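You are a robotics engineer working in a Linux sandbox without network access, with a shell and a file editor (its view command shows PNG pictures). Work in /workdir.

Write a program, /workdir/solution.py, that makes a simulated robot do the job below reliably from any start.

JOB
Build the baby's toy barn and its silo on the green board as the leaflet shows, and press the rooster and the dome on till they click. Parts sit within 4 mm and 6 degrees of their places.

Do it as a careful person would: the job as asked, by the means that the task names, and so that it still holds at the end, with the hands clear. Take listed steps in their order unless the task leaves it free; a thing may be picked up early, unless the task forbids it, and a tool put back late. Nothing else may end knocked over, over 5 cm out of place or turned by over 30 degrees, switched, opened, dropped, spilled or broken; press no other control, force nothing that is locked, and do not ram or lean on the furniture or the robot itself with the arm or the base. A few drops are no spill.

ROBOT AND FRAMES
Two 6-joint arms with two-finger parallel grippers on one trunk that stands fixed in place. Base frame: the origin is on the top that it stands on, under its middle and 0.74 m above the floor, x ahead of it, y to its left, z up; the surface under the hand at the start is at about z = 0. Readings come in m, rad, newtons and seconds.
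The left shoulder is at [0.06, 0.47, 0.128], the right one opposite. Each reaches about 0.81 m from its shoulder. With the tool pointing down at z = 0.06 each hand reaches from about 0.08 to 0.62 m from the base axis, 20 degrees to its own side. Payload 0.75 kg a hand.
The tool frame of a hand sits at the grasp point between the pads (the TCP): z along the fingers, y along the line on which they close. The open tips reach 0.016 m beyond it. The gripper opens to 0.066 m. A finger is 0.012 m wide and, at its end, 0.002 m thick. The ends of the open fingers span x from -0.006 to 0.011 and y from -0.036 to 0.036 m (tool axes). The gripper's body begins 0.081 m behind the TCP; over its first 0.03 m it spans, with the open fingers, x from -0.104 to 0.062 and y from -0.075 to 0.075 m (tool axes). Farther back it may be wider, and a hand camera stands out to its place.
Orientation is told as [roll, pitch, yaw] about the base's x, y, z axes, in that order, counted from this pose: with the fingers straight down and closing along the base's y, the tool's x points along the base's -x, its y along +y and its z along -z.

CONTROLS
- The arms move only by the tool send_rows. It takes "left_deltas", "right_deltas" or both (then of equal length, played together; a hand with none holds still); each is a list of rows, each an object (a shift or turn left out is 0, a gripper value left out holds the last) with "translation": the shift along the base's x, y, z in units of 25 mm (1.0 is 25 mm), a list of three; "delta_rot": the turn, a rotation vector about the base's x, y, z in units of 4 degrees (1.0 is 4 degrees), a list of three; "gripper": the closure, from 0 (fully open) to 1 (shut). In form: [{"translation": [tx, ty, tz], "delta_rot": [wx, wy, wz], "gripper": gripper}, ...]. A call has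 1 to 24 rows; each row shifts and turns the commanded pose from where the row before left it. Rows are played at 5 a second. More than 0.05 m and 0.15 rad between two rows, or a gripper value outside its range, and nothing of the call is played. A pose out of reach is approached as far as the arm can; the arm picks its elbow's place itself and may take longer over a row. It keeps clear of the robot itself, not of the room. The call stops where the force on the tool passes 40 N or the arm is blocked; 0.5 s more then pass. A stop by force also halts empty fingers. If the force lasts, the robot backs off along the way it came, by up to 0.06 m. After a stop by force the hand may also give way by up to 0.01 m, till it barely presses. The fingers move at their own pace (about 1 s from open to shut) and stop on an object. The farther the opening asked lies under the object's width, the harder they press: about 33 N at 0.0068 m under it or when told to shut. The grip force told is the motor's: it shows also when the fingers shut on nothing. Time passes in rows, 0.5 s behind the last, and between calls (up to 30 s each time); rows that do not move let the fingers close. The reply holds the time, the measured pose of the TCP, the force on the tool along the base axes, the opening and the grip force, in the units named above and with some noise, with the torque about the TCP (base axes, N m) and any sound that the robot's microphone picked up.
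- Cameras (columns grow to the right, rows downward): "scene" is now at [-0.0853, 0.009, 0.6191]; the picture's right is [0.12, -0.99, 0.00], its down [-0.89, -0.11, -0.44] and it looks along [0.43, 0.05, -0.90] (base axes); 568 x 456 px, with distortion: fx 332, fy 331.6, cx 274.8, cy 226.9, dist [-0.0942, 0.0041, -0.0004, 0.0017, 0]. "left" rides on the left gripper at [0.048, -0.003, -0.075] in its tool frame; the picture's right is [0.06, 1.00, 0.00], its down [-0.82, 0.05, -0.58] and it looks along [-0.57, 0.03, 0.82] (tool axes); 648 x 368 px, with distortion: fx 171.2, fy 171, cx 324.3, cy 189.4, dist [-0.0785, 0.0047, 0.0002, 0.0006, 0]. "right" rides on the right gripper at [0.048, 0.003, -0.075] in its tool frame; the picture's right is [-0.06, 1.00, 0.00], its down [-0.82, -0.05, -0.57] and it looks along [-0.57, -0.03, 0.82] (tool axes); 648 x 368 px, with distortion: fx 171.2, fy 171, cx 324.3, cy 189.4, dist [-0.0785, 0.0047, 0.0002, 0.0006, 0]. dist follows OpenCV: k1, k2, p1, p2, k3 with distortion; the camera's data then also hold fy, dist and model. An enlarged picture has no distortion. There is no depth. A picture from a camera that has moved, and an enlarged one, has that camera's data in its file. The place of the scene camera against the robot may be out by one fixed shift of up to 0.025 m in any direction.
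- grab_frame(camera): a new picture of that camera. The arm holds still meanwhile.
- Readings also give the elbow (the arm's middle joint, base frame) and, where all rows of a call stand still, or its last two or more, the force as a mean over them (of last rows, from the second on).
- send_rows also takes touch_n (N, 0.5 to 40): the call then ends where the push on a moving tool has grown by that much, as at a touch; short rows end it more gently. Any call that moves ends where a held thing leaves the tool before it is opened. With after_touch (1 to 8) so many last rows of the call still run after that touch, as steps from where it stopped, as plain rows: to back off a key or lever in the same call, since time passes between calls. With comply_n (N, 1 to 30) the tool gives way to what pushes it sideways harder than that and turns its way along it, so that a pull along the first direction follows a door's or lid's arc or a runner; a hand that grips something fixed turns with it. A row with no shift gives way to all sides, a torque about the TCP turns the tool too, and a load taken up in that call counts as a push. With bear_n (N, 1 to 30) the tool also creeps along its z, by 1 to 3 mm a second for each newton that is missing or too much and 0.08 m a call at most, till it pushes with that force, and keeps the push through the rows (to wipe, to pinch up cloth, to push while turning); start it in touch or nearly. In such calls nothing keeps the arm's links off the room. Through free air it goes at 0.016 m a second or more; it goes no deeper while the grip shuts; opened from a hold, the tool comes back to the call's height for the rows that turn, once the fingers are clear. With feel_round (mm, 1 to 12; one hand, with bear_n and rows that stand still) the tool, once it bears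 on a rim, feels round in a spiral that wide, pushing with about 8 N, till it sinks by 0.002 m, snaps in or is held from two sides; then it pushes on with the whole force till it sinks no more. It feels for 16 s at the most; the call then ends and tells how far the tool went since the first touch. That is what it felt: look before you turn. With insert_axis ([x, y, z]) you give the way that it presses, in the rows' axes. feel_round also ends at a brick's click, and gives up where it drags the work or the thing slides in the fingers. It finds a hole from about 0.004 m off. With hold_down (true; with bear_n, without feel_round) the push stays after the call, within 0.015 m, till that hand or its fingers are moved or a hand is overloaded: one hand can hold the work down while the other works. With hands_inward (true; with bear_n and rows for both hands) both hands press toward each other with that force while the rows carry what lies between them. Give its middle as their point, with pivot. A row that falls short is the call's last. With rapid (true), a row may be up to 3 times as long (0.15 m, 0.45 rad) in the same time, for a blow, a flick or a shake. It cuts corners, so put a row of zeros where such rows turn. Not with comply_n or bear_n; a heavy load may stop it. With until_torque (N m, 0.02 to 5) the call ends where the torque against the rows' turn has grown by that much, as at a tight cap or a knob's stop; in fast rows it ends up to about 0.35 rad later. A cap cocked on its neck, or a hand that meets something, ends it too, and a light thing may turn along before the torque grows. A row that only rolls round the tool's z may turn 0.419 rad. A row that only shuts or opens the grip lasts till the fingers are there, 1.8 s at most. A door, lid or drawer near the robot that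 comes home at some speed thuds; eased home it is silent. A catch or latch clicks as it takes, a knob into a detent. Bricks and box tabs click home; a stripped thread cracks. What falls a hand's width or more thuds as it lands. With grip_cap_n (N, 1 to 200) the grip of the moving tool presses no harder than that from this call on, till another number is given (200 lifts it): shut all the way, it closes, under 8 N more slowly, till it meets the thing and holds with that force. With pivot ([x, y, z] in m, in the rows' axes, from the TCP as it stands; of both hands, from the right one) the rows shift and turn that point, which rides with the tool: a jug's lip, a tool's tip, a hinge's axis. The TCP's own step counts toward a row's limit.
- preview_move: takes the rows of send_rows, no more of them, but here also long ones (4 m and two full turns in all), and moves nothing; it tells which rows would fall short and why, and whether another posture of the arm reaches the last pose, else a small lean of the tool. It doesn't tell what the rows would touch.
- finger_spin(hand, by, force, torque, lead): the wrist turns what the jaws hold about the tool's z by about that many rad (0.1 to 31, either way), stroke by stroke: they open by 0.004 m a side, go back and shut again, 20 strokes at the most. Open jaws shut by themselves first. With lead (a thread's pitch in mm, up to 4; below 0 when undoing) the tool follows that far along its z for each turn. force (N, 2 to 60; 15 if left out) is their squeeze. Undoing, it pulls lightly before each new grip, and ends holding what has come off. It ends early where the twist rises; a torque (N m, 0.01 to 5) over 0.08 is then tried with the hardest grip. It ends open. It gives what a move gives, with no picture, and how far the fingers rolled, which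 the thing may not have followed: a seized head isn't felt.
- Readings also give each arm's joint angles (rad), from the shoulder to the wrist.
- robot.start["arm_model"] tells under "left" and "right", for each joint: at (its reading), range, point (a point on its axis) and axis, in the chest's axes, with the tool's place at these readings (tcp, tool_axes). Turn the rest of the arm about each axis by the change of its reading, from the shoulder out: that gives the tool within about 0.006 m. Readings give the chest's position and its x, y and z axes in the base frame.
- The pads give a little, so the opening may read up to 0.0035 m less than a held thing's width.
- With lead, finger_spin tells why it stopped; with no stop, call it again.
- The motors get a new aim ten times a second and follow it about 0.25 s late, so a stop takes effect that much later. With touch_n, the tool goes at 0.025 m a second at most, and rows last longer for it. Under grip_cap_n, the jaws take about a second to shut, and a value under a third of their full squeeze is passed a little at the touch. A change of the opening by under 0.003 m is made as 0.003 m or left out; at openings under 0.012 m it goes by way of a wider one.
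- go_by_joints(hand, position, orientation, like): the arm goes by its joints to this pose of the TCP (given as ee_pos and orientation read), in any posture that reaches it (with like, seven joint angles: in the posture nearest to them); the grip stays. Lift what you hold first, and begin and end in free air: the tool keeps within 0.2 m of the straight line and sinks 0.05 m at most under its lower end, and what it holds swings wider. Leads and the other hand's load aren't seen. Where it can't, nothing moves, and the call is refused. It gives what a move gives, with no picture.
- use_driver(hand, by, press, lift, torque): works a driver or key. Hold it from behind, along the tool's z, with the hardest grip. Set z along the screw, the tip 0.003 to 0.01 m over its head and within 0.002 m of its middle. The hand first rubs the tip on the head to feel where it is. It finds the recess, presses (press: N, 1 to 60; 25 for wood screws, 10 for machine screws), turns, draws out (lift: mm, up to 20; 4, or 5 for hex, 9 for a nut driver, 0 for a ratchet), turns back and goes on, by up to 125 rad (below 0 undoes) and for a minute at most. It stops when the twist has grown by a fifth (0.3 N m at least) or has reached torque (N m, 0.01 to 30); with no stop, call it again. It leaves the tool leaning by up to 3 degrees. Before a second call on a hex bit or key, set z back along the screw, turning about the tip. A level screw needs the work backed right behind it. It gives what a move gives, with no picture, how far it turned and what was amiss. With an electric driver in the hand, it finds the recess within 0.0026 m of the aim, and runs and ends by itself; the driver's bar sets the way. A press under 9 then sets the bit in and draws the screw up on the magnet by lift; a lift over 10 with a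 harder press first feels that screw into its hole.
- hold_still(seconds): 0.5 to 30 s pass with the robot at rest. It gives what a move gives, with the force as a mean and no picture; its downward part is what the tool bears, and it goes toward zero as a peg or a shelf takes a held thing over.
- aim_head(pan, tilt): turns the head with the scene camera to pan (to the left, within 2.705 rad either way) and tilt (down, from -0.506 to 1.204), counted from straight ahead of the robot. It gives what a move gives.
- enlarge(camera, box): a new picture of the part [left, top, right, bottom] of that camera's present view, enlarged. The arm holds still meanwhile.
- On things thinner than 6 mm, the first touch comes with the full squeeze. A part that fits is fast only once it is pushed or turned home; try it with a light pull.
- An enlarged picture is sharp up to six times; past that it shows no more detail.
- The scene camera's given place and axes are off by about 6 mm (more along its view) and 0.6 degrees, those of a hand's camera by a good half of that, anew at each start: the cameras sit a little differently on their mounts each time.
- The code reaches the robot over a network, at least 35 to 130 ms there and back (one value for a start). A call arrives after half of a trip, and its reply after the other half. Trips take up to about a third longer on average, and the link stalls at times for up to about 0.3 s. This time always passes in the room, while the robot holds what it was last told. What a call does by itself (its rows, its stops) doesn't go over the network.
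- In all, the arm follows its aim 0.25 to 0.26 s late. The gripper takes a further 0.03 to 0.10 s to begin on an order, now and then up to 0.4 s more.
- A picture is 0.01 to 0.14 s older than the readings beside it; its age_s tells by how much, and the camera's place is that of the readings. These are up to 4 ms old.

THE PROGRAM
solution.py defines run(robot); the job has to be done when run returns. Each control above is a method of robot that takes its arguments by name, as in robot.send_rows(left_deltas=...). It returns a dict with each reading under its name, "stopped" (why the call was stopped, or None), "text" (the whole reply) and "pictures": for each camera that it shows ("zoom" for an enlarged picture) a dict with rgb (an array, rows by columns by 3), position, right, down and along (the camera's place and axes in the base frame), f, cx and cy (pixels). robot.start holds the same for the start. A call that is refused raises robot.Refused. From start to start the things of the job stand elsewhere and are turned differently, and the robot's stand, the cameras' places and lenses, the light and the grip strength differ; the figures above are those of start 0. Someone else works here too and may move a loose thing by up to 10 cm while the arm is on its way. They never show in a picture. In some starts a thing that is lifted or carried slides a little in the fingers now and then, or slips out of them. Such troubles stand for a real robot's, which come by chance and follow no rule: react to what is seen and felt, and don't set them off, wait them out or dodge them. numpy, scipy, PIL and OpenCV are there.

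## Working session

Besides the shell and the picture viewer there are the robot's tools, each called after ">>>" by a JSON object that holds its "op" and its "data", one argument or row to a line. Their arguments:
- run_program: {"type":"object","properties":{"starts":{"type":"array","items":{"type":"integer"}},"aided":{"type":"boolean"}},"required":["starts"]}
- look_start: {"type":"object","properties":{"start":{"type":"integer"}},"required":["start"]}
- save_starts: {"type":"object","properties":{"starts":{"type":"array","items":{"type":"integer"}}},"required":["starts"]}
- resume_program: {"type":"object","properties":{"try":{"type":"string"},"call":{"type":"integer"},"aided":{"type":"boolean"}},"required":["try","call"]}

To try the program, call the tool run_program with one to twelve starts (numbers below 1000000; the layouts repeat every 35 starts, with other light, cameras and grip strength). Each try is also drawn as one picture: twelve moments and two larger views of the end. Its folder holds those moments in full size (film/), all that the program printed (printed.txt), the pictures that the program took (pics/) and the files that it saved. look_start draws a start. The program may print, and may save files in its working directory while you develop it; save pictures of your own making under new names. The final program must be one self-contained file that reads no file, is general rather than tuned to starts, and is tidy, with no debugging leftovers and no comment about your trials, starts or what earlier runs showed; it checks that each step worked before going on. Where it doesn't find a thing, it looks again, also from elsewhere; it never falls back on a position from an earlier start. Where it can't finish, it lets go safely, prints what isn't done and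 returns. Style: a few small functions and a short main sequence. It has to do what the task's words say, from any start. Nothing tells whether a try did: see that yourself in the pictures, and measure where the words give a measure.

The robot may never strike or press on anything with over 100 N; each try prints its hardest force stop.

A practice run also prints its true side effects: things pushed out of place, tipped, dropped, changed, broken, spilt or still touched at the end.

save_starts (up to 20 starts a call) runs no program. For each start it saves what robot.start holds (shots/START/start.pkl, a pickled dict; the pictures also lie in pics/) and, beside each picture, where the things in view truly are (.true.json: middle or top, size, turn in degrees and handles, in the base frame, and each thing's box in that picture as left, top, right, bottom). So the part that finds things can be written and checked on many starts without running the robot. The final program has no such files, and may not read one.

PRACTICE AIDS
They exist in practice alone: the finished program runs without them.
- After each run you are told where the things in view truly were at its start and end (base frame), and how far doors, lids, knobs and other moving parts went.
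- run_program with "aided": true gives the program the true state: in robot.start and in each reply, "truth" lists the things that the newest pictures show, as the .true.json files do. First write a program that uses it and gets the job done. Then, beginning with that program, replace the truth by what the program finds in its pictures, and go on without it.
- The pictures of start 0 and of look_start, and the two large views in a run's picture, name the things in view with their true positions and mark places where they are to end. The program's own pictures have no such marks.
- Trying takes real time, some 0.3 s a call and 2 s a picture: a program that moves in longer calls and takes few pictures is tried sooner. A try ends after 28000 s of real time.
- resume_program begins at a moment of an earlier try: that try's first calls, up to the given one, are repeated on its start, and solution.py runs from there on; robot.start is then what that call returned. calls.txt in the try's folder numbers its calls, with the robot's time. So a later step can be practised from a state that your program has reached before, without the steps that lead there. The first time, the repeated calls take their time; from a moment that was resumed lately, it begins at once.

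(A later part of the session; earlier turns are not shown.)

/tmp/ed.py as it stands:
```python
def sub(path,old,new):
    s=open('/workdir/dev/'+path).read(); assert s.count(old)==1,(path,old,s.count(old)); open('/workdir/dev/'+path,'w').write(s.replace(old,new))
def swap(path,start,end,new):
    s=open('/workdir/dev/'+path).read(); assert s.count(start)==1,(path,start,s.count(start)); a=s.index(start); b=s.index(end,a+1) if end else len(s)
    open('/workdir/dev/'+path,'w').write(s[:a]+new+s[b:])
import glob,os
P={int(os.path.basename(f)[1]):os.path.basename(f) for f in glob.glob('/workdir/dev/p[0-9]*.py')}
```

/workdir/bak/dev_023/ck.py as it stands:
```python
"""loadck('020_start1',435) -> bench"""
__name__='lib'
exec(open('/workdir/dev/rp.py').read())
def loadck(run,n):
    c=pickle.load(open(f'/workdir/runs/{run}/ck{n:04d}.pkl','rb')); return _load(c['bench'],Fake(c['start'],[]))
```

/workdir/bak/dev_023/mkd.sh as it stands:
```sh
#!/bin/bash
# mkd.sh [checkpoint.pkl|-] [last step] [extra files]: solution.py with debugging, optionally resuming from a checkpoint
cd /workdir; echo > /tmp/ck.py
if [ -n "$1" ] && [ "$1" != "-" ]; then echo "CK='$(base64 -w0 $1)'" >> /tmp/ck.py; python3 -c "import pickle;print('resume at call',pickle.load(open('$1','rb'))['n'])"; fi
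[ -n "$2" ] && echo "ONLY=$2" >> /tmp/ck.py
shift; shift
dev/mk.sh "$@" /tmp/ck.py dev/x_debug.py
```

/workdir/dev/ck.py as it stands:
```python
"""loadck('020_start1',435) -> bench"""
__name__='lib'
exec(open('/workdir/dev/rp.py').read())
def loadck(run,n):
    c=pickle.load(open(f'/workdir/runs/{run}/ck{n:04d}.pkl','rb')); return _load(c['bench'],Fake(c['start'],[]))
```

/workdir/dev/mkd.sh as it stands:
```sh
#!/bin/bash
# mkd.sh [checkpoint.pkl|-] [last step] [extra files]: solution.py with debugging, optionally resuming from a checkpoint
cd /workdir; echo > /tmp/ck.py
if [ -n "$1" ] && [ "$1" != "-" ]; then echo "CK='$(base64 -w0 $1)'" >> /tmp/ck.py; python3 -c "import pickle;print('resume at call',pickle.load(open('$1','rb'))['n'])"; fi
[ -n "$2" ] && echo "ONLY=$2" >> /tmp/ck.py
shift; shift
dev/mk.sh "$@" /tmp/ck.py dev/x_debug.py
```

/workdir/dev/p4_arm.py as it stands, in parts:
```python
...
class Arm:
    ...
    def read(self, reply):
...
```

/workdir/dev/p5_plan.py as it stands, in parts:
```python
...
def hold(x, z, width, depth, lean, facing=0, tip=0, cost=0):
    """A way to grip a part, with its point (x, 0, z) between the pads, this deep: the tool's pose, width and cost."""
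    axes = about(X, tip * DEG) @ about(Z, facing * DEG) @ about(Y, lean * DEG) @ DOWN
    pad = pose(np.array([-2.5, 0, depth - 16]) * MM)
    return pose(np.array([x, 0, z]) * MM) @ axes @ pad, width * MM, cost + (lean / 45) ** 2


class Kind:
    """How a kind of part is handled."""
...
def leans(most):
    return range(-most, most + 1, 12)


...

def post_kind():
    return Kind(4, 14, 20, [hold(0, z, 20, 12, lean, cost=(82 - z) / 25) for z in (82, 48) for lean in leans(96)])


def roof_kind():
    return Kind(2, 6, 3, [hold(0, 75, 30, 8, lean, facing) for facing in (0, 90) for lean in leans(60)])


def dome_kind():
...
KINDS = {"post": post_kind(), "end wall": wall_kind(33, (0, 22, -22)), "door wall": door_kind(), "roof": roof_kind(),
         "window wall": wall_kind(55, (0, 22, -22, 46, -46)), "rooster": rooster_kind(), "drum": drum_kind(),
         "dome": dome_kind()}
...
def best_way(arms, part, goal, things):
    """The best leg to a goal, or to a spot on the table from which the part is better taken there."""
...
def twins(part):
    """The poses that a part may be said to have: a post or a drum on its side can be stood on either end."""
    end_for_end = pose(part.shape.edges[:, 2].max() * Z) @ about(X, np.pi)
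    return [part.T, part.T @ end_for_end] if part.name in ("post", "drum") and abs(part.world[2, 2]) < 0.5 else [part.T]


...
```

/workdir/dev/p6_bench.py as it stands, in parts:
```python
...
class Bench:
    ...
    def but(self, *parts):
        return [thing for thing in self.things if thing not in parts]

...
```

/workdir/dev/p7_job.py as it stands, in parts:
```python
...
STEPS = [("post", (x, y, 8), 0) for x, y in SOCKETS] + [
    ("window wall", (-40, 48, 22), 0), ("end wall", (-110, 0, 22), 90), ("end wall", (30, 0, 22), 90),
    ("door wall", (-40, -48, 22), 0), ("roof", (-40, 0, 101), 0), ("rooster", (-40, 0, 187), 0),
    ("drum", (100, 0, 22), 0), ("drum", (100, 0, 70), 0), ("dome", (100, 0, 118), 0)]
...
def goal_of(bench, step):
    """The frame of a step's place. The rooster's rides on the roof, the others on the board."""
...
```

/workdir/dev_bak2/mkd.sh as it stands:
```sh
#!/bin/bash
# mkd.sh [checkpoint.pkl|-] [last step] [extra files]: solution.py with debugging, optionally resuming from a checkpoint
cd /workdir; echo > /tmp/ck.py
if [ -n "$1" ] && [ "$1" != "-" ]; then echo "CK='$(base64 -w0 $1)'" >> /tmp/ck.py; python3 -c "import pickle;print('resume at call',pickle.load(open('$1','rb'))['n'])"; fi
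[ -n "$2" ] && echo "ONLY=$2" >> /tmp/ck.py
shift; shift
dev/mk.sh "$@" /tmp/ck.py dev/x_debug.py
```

View /workdir/runs/040_start142/film.png

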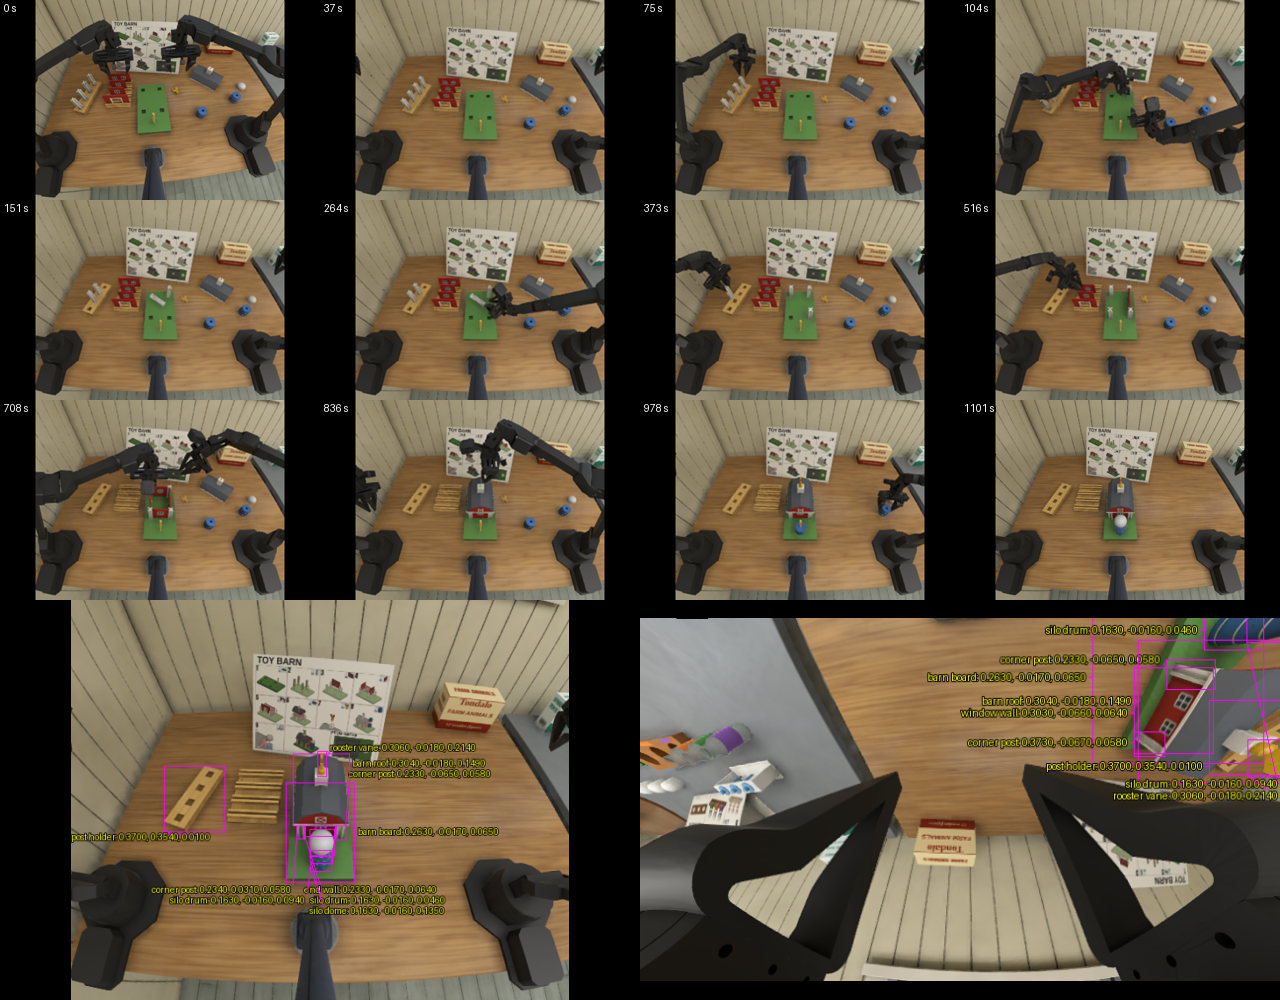

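```bash
cd /workdir; cat dev/p4*.py | sed -n 1,290p
```

```text
# ---------------------------------------------------------------- the arms

UPPER, CRANK, FORE, HAND = np.hypot(0.05955, 0.3), np.arctan2(0.05955, 0.3), 0.3, 0.19974
LIMITS = np.array([[-2.0, -1.75, CRANK + 0.15, -2.95, 0.2, -2.97], [2.0, 1.17, 3.03, 2.95, 2.14, 2.97]])
DOWN, SHOULDER, OPEN = pose(axes=np.diag([-1.0, 1, -1])), np.eye(6)[1], 66 * MM
GIVE = np.array([3, 3.8, 2.2, 9, 7, 10]) / 1000        # how far each joint yields, in rad per N m
FIRST_DOUBT = block_diag(spread((14, 14, 4), 0.3), 0.03 ** 2 * np.eye(6), 0.002 ** 2 * np.eye(2), spread(1.5, 0.6))
HAND_BOXES = ((-36, -76, -116), (36, 76, -81)), ((-114, -26, -142), (-30, 26, -90)), ((-36, -38, -235), (36, 38, -110))


class Mishap(Exception):
    """A step went wrong."""


def links(q):
    """Elbow, wrist and tool pose, from the shoulder, at these joint angles."""
    q = np.moveaxis(q, -1, 0)
    waist = about(Z, q[0])
    elbow = UPPER * (waist @ about(Y, q[1] + CRANK))[..., :3, 2]
    fore = waist @ about(Y, q[1] + q[2])
    wrist = elbow + FORE * fore[..., :3, 2]
    axes = (fore @ about(Z, q[3]) @ about(Y, q[4]) @ about(Z, q[5]))[..., :3, :3]
    return elbow, wrist, pose(wrist + HAND * axes[..., 2], axes)


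def angles(T):
    """The joint angles, elbow up, for tool poses from the shoulder; an arm that falls short is straight."""
    x, y, z = np.moveaxis(T[..., :3, 3] - HAND * T[..., :3, 2], -1, 0)
    waist = np.arctan2(y, x)
    bend = np.arccos(np.clip((x * x + y * y + z * z - UPPER ** 2 - FORE ** 2) / (2 * UPPER * FORE), -1, 1))
    lean = np.arctan2(np.hypot(x, y), z) - np.arctan2(FORE * np.sin(bend), UPPER + FORE * np.cos(bend))
    M = about(Y, -lean - bend) @ about(Z, -waist) @ T
    return np.stack([waist, lean - CRANK, bend + CRANK, np.arctan2(M[..., 1, 2], M[..., 0, 2]),
                     np.arccos(np.clip(M[..., 2, 2], -1, 1)), np.arctan2(M[..., 2, 1], -M[..., 2, 0])], -1)


def leeway(q):
    """How far each joint is from its stops, and the wrist from the waist's axis, in shares of what is ample."""
    reach = UPPER * np.sin(q[..., 1:2] + CRANK) + FORE * np.sin(q[..., 1:2] + q[..., 2:3])
    joints = (np.minimum(q - LIMITS[0], LIMITS[1] - q) - 0.03) / [0.2, 0.2, 0.45, 0.5, 0.5, 0.25]
    return np.concatenate([joints, (reach - 0.08) / 0.06], -1)


def loads(q):
    """Roughly the torque (N m) that the arm's own weight puts on each joint."""
    q = np.moveaxis(q, -1, 0)
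    up, across = np.cos(q[1] + q[2]), np.sin(q[1] + q[2])
    wrist = 0.88 * (across * np.cos(q[4]) + up * np.cos(q[3]) * np.sin(q[4]))
    roll = -0.88 * across * np.sin(q[3]) * np.sin(q[4])
    pitch = 0.88 * (up * np.sin(q[4]) + across * np.cos(q[3]) * np.cos(q[4]))
    elbow = 3.75 * across + wrist
    return np.stack([0 * elbow, 6.15 * np.sin(q[1] + CRANK) + elbow, elbow, roll, pitch, 0 * elbow], -1)


def lag(q, ways):
    """By how much the command has to lead joints that move these ways (-1 to 1), for friction and weight."""
    torques = loads(q)
    friction = [2.9, 0, 0, 2.2, 4.6, 3.3] + abs(torques) * [0, 2.8, 1.75, 0, 0, 0]
    return (ways * friction - torques * [0, 3.2, 1.9, 9, 6.5, 0]) / 1000


def hand_balls(*openings):
    """Balls (x, y, z, radius) that fill the gripper at each of these openings, in the tool's axes."""
    finger = [(x, 24, -62, 19) for x in (-8, 11)]
    for z in (15, 10, 4, -4, -14, -27, -42):
        share = (16 - z) / 61
        radius = 1 + 11 * share
        finger += [(x, 5 * share + radius, z, radius)
                   for x in np.linspace(-2.1 - 22 * share + radius, 7.8 + 14 * share - radius, 3)]
    finger = np.vstack([np.array(finger) * MM + [0, opening / 2, 0, 0] for opening in openings])
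    body = [(x, y, -96, 21) for x in (-14, 14) for y in (-56, -28, 0, 28, 56)]
    body += [(0, 0, -128, 40), (0, 0, -165, 35), (-84, 0, -116, 32), (-48, 0, -120, 26), (50, 0, -80, 15)]
    return np.vstack([finger, finger * [1, -1, 1, 1], np.array(body) * MM])


def solid(*boxes):
    shape = Shape()
    for low, high in boxes:
        shape.block(box(low, high))
    return shape


def camera_pose(picture):
    axes = np.c_[picture["right"], picture["down"], picture["along"]]
    return pose(picture["position"], Rotation.from_matrix(axes).as_matrix())


class Arm:
    """One arm: its readings, its command, and what has been learnt of where its hand truly is."""

    def __init__(self, robot, name):
        self.robot, self.name, self.side = robot, name, 1 if name == "left" else -1
        self.shoulder = pose((0.06, 0.47 * self.side, 0.128))
        self.home = np.array([0, -0.6, 1.75, 0, 1.8, 0])
        self.hand = Frame(np.eye(4), shape=solid(*HAND_BOXES))
        self.fingers = [Frame(np.eye(4), self.hand, finger_shape(side)) for side in (1, -1)]
        self.forearm = Frame(np.eye(4), shape=solid(((-42, -36, -330), (42, 36, 35))))
        self.upper = Frame(np.eye(4), shape=solid(((-45, -45, -55), (45, 45, 320))))
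        self.foot = Frame(self.shoulder, shape=foot_shape())
        self.snags = []                 # the joint angles at which something has gone wrong
        self.errors = np.zeros(20)      # of the base (6), the joints (6), their sag (2) and the tool (6)
        self.doubt = FIRST_DOUBT.copy()
        self.held, self.gripped, self.pinch = None, None, 0.0       # a part, with its pose and width as it was gripped
        self.clicked, self.bias = False, np.zeros(6)
        self.adrift = False             # whether the robot has cut a move short, and counts on from there
        self.skew = np.zeros(6)         # from the tool's reading to what the camera's data tell, which is steadier
        self.read(robot.start)
        self.mount = inverse(self.shoulder @ links(self.joints)[2]) @ camera_pose(robot.start["pictures"][name])
        self.camera = Frame(self.mount.copy(), self.hand)

    # -- where the hand is

    @property
    def away(self):
        return bool(abs(self.joints - self.home).max() > 0.1)

    def base(self, errors):
        return moved(self.shoulder, errors[:6])

    def slack(self, q, errors):
        return errors[6:12] + (loads(q) - [0, 6, 3.5, 0, 0, 0]) * np.r_[0, errors[12:14], 0, 0, 0]

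    def pose_at(self, q, errors=None):
        e = self.errors if errors is None else errors
        return self.base(e) @ links(q + self.slack(q, e))[2] @ moved(np.eye(4), e[14:])

    def joints_for(self, T):
        e = self.errors
        q = angles(inverse(self.base(e)) @ T @ inverse(moved(np.eye(4), e[14:])))
        return q - self.slack(q, e)

    def balls(self, q, *openings):
        """Balls that fill the arm at these joint angles: their middles and their radii."""
        q = q + self.slack(q, self.errors)
        elbow, wrist, tool = links(q)
        corner = UPPER * np.cos(CRANK) * (about(Z, q[..., 0]) @ about(Y, q[..., 1]))[..., None, :3, 2]
        hand, shares = hand_balls(*openings), np.linspace(0, 1, 7)[:, None]
        middles = np.concatenate([carry(tool, hand[:, :3]), corner * shares[3:],
                                  elbow[..., None, :] * (1 - shares) + wrist[..., None, :] * shares], -2)
        return carry(self.base(self.errors), middles), np.r_[hand[:, 3], np.array([25, 25, 42, 48, 55] + [42] * 6) * MM]

    def load(self, q):
        """Points on the held part at these joint angles; the tool's middle if there is none."""
        points = carry(self.held.T, self.held.shape.edges[::7, :3]) if self.held else np.zeros((1, 3))
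        return carry(self.pose_at(q), points)

    def note(self, told):
        """Takes in a reading of the tool's pose. The hand's place grows less sure as it travels."""
        q = angles(inverse(self.shoulder) @ told)
        way = np.abs(q - getattr(self, "joints", q)).max()
        self.doubt[14:, 14:] += spread(0.6, 0.2) * min(way, 1)
        self.joints, self.hand.T = q, self.pose_at(q)
        self.forearm.T = pose(carry(self.hand.T, -HAND * Z)) @ about(Z, q[0]) @ about(Y, q[1] + q[2])
        self.upper.T = self.shoulder @ about(Z, q[0]) @ about(Y, q[1] + CRANK / 2)

    def note_camera(self, picture):
        self.skew = gap(camera_pose(picture) @ inverse(self.mount), self.told)
        self.note(moved(self.told, self.skew))

    def read(self, reply):
        axes = Rotation.from_euler("xyz", reply[self.name + "_orientation"]).as_matrix()
        self.told = pose(reply[self.name + "_ee_pos"], axes) @ DOWN
        self.note(moved(self.told, self.skew))
        self.width, self.force = reply[self.name + "_width"], np.array(reply[self.name + "_contact_force"])
        self.clicked |= any(line.startswith("heard") and ("snap" in line or "click" in line)
                            for line in reply["text"].splitlines())
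        for side, finger in zip((1, -1), self.fingers):
            finger.T = pose(side * self.width / 2 * Y)

    def in_grip(self, scale=1.0):
        """The held part with the play that it has between the pads, where the rooster's round foot may roll."""
        part, roll = self.held, 4 * scale * (self.held.name == "rooster" and self.pinch > 10 * MM)
        between_pads = play(part, self.hand.T, (2 * scale, 0.2, 2 * scale), (0.4, 4 * scale, 0.4))
        return {part: between_pads + play(part, part.world, 0, (0, 0, roll))}

    def hand_doubt(self):
        """The uncertainty of the hand's pose, and how that pose follows the arm's errors."""
        T = self.pose_at(self.joints)
        slopes = np.array([gap(self.pose_at(self.joints, self.errors + 1e-5 * e), T) for e in np.eye(20)]).T * 1e5
        return slopes @ self.doubt @ slopes.T, slopes

    def learn(self, left):
        """Corrects the arm's errors by the hand's pose as it was fitted, with the uncertainty that is left."""
        before, slopes = self.hand_doubt()
        gain = self.doubt @ slopes.T @ np.linalg.inv(before)
        self.errors = self.errors + gain @ gap(self.hand.T, self.pose_at(self.joints))
        self.doubt = self.doubt - gain @ (before - left) @ gain.T
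        self.doubt[14:, 14:] += spread(0.3, 0.1)
        self.hand.T, self.foot.T = self.pose_at(self.joints), self.base(self.errors)

    # -- moving

    def sync(self):
        """Makes sure of the commanded pose, by giving it anew."""
        aim = self.joints + lag(self.joints, 0)
        command = self.shoulder @ links(aim)[2]
        turns = Rotation.from_matrix((command @ DOWN)[:3, :3]).as_euler("xyz")
        try:
            self.read(self.robot.go_by_joints(hand=self.name, position=list(command[:3, 3]), orientation=list(turns)))
        except self.robot.Refused as reason:
            print(f"The {self.name} arm's command is only estimated:", reason)
        self.aim, self.command, self.bias, self.adrift = aim, command, np.zeros(6), False

    def send(self, aims, opening=None):
        """Commands these joint angles in turn, a row or as many as it takes for each."""
        rows = []
        for aim in aims:
            T = self.shoulder @ links(aim)[2]
            step = gap(T, self.command)
            count = 1 + int(max(np.linalg.norm(step[:3]) / 0.049, np.linalg.norm(step[3:]) / 0.149))
            step = step / count
            rows += [{"translation": list(step[:3] / 0.025), "delta_rot": list(step[3:] / (4 * DEG))}] * count
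            self.aim, self.command = aim, T
        if opening is not None:
            rows[0] = dict(rows[0], gripper=float(np.clip(1 - opening / OPEN, 0, 1)))
        for first in range(0, len(rows), 24):
            reply = self.robot.send_rows(**{self.name + "_deltas": rows[first:first + 24]})
            self.read(reply)
            self.adrift |= "out of reach" in reply["text"]
            if reply["stopped"]:
                self.aim, self.command = self.joints, moved(self.told, self.skew)
                raise Mishap(f"the {self.name} arm was stopped: {reply['stopped']}")

    def follow(self, waypoints, pace, opening=None):
        """Goes through joint angles at about this many metres a row, easing in and out."""
        path = np.vstack([self.joints, waypoints])
        fine = np.concatenate([np.linspace(a, b, 8, endpoint=False) for a, b in zip(path, path[1:])] + [path[-1:]])
        poses = links(fine)[2]
        steps = np.array([gap(b, a) for a, b in zip(poses, poses[1:])])
        way = np.r_[0, np.cumsum(np.linalg.norm(steps.reshape(-1, 2, 3), axis=2).dot(np.diag([1, 0.27])).max(1))]
        count = int(way[-1] / pace) + 1
        marks = np.cumsum([0, 0.5] + [1] * (count - 1) + [0.35, 0.15])
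        path = np.array([np.interp(marks / marks[-1] * way[-1], way, q) for q in fine.T]).T
        ways = np.tanh((path[1:] - path[np.maximum(np.arange(len(path) - 1) - 2, 0)]) / 0.003)
        self.send(path[1:] + lag(path[1:], ways) + self.bias, opening)
        self.bias = 0.7 * self.bias + 0.4 * np.clip(path[-1] - self.joints, -0.015, 0.015)

    def slide(self, goal, pace=12 * MM):
        """Moves the hand straight to a pose, or as far as its joints allow."""
        start = self.hand.T
        q = self.joints_for(np.array([moved(start, share * gap(goal, start)) for share in np.linspace(0.2, 1, 5)]))
        q = q[np.cumprod(leeway(q).min(-1) > min(leeway(self.joints).min(), 0) - 0.1) > 0]
        if len(q):
            self.follow(q, pace)

    def settle(self, goal, frame, shift, angle, tries=16):
        """Nudges the joints, a pulse at a time, till a frame on the hand is this near (mm, degrees) to a pose."""
        weights = np.linalg.inv(np.sqrt(spread(shift, angle))) @ block_diag(goal[:3, :3].T, goal[:3, :3].T)
        for _ in range(tries):
            miss = weights @ gap(goal, frame.world)
            ride = inverse(self.hand.T) @ frame.world
            slopes = weights @ np.array([gap(self.pose_at(self.joints + 1e-4 * e) @ ride, frame.world)
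                                         for e in np.eye(6)]).T * 1e4
            step = np.linalg.solve(slopes.T @ slopes + np.diag([9, 9, 9, 4, 4, 2]) * 1e4, slopes.T @ miss)
            if abs(slopes @ step).max() < 1:
                break
            q = self.joints + step
            pulse = lag(q, np.tanh(step / 0.0008)) + np.clip(0.7 * step, -0.006, 0.006)
            self.send(q + self.bias + [pulse, lag(q, 0)])
            self.bias += 0.3 * np.clip(q - self.joints, -0.01, 0.01)

    def grasp_for(self, frame, T):
        """The pose of the hand at which a frame on it has this pose."""
        return T @ inverse(frame.world) @ self.hand.T

    def arc(self, q, height):
        """The joint angles at which the shoulder alone has raised the hand by this much from q."""
        return q - SHOULDER * height / np.hypot(*links(q)[2][:2, 3])

    def sink(self, depth):
        """Lowers the hand by the shoulder alone, which leaves the other joints as they were set."""
        q, aim = self.joints, self.aim.copy()
        aim[1] = (q + lag(q, 1))[1] + self.bias[1]
        self.send([aim + self.arc(q, -share * depth) - q for share in (0.3, 0.7, 1, 1)])

    def push(self, frame, goal, force):
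        """Leads a frame on the hand to a pose, and beyond it by what makes it press straight down with a force."""
        q, ride = self.joints_for(self.grasp_for(frame, goal)), inverse(self.hand.T) @ frame.world
        drops = np.array([(goal - self.pose_at(q + 1e-4 * e) @ ride)[2, 3] for e in np.eye(6)]) * 1e4
        self.send([q + lag(q, np.tanh(drops / 0.1)) + self.bias + GIVE * drops * force] * 2)

    def grip(self, opening):
        self.send([self.aim] * 3, opening)
```

```bash
cd /workdir; dev/mkd.sh - 99 >/dev/null; cat > /tmp/a.py <<'E'
exec(open('/workdir/dev/ck.py').read())
import time
def trial(run,call,step):
    b=loadck(run,call)
    posts=[t for t in b.things if t.name=='post' and t.parent is None]
    for p in posts:
        T0=p.T
        for T in twins(p):
            p.T=T
            t=time.time()
            leg=best_way(b.arms,p,goal_of(b,STEPS[step]).world,b.but(p))
            print(run,call,np.round(p.place*1000),leg.arm.name,'%.1f'%leg.cost,leg.spot is not None,np.round(leg.grasp[:3,2],1),np.round(leg.grasp[:3,3]*1000,1),'%.1fs'%(time.time()-t))
        p.T=T0
def all_():
    trial('039_start142',118,1); trial('039_start142',260,1)
all_()
KINDS['post']=Kind(4, 14, 20, [hold(0, z, 20, depth, lean, cost=(82 - z) / 25 + (12-depth)/2) for z in (82, 48) for lean in leans(96) for depth in (12,5) if depth==12 or abs(lean)>=60])
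print('shallow'); all_()
E
python3 /tmp/a.py
```

```text
039_start142 118 [318. -45.  30.] left inf False [1.  0.  0.1] [-4.2  0.  84.1] 9.0s
039_start142 118 [382.  30.  30.] left inf False [1.  0.  0.1] [-4.2  0.  84.1] 10.2s
039_start142 260 [380.  30.  30.] right 21.4 False [ 0.   0.6 -0.8] [-0.  -4.4 83.8] 8.7s
039_start142 260 [316. -45.  30.] left inf False [1.  0.  0.1] [-4.2  0.  84.1] 11.0s
039_start142 260 [421. 129.  18.] left inf False [1.  0.  0.1] [-4.2  0.  84.1] 11.9s
039_start142 260 [394.  34.  17.] left 25.5 False [0.  1.  0.1] [-0.  -4.2 50.1] 14.7s
shallow
039_start142 118 [318. -45.  30.] left 10.1 False [-0.  -1.  -0.1] [ 0.  10.7 51.6] 3.2s
039_start142 118 [382.  30.  30.] right 9.4 False [ 0.   0.9 -0.5] [ -0.  -10.8  85.3] 3.7s
039_start142 260 [380.  30.  30.] right 9.4 False [ 0.   0.9 -0.5] [ -0.  -10.8  85.3] 3.9s
039_start142 260 [316. -45.  30.] left 8.9 False [-0.  -0.9 -0.5] [ 0.  10.8 85.3] 3.7s
039_start142 260 [421. 129.  18.] left 26.7 False [-0.  -1.  -0.1] [ 0.  11.2 46.7] 26.9s
039_start142 260 [394.  34.  17.] left 25.5 False [0.  1.  0.1] [-0.  -4.2 50.1] 17.3s
```

```bash
cd /workdir; cat > /tmp/e.py <<'E'
exec(open('/tmp/ed.py').read())
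swap(P[5],'def post_kind():','def roof_kind','''def post_kind():
    """A post is held near its top or by its middle. One that lies on something can be taken with the very tips."""
    ways = [(12, lean, 0) for lean in leans(96)] + [(5, lean, 3.5) for lean in leans(96) if abs(lean) >= 60]
    holds = [hold(0, z, 20, depth, lean, cost=more + (82 - z) / 25) for z in (82, 48) for depth, lean, more in ways]
    return Kind(4, 14, 20, holds)


''')
E
python3 /tmp/e.py; awk 'length>120 && !/note\(/' dev/p[0-9]*.py; cat dev/x_fault.py; cat dev/mkf.sh; dev/mkf.sh "DROPS={'post':1}"
```

```text
# ================================================================ development only: drops in mid-carry
_DROPS=dict(globals().get('DROPS',{'drum':4,'dome':1,'roof':2})); _armed=[None]; _rng=[None]; _since=[0]
_travel=Bench.travel
def travel(self,arm,q,opening=None):
    if _rng[0] is None: _rng[0]=np.random.default_rng(int(abs(arm.robot.start['pictures']['scene']['f'])*1000))
    if arm.held and _DROPS.get(arm.held.name,0)>0 and abs(q-arm.home).max()>0.1 and _since[0]<2: _armed[0]=arm
    try: _travel(self,arm,q,opening)
    finally: _armed[0]=None
Bench.travel=travel
_put=put
def put(bench,arm,goal):
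    _put(bench,arm,goal); _since[0]=0
def _send_rows(s,**k):
    call=Spy.__getattr__(s,'send_rows'); arm=_armed[0]
    if arm is None or arm.name+'_deltas' not in k or len(k[arm.name+'_deltas'])<6: return call(**k)
    key=arm.name+'_deltas'; rows=list(k[key]); i=int(_rng[0].integers(0,len(rows)-4)); _armed[0]=None
    _DROPS[arm.held.name]-=1; _since[0]+=1
    rows[i]=dict(rows[i],gripper=0.0); call(**{key:rows[:i+4]}); r=dict(call(**{key:[{'gripper':1.0}]*2}))
    print('Mishap injected:',arm.held.name,'row',i,'of',len(rows),'at',r[arm.name+'_ee_pos']); r['stopped']='injected drop'
    return r
Spy.send_rows=_send_rows
if globals().get('NOBARN'):
    def undone(bench):
        return [step for step in STEPS[-3:] if not (step[0] in bench.clicked if step[0] in BUTTONS else seated(bench, step))]
    _assemble=assemble
    def _roof(bench):
        goal=goal_of(bench,STEPS[ROOF]); goal.T=raised(goal.T,0.03); _since[0]=0
        arm=fetch(bench,spares(bench,STEPS[ROOF]),goal.world)
        goal.T=goal.T@best_turn(bench,arm,goal.world)[1]
        bench.travel(arm,arm.joints_for(arm.grasp_for(arm.held,raised(goal.world,0.04))))
        _DROPS['roof']=0; set_down(bench,arm); clear_hands(bench)
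    def assemble(bench):
        try: _assemble(bench); print('Done silo')
        except Unfinished as e: print('Stopped silo',e); bench.lost=[]
        insist(bench,_roof,bench); print('Done roof')
#!/bin/bash
# mkf.sh 'python settings': debug build with injected drops
cd /workdir; echo "$1" > /tmp/ck.py; dev/mk.sh /tmp/ck.py dev/x_debug.py dev/x_fault.py
2227 solution.py
```

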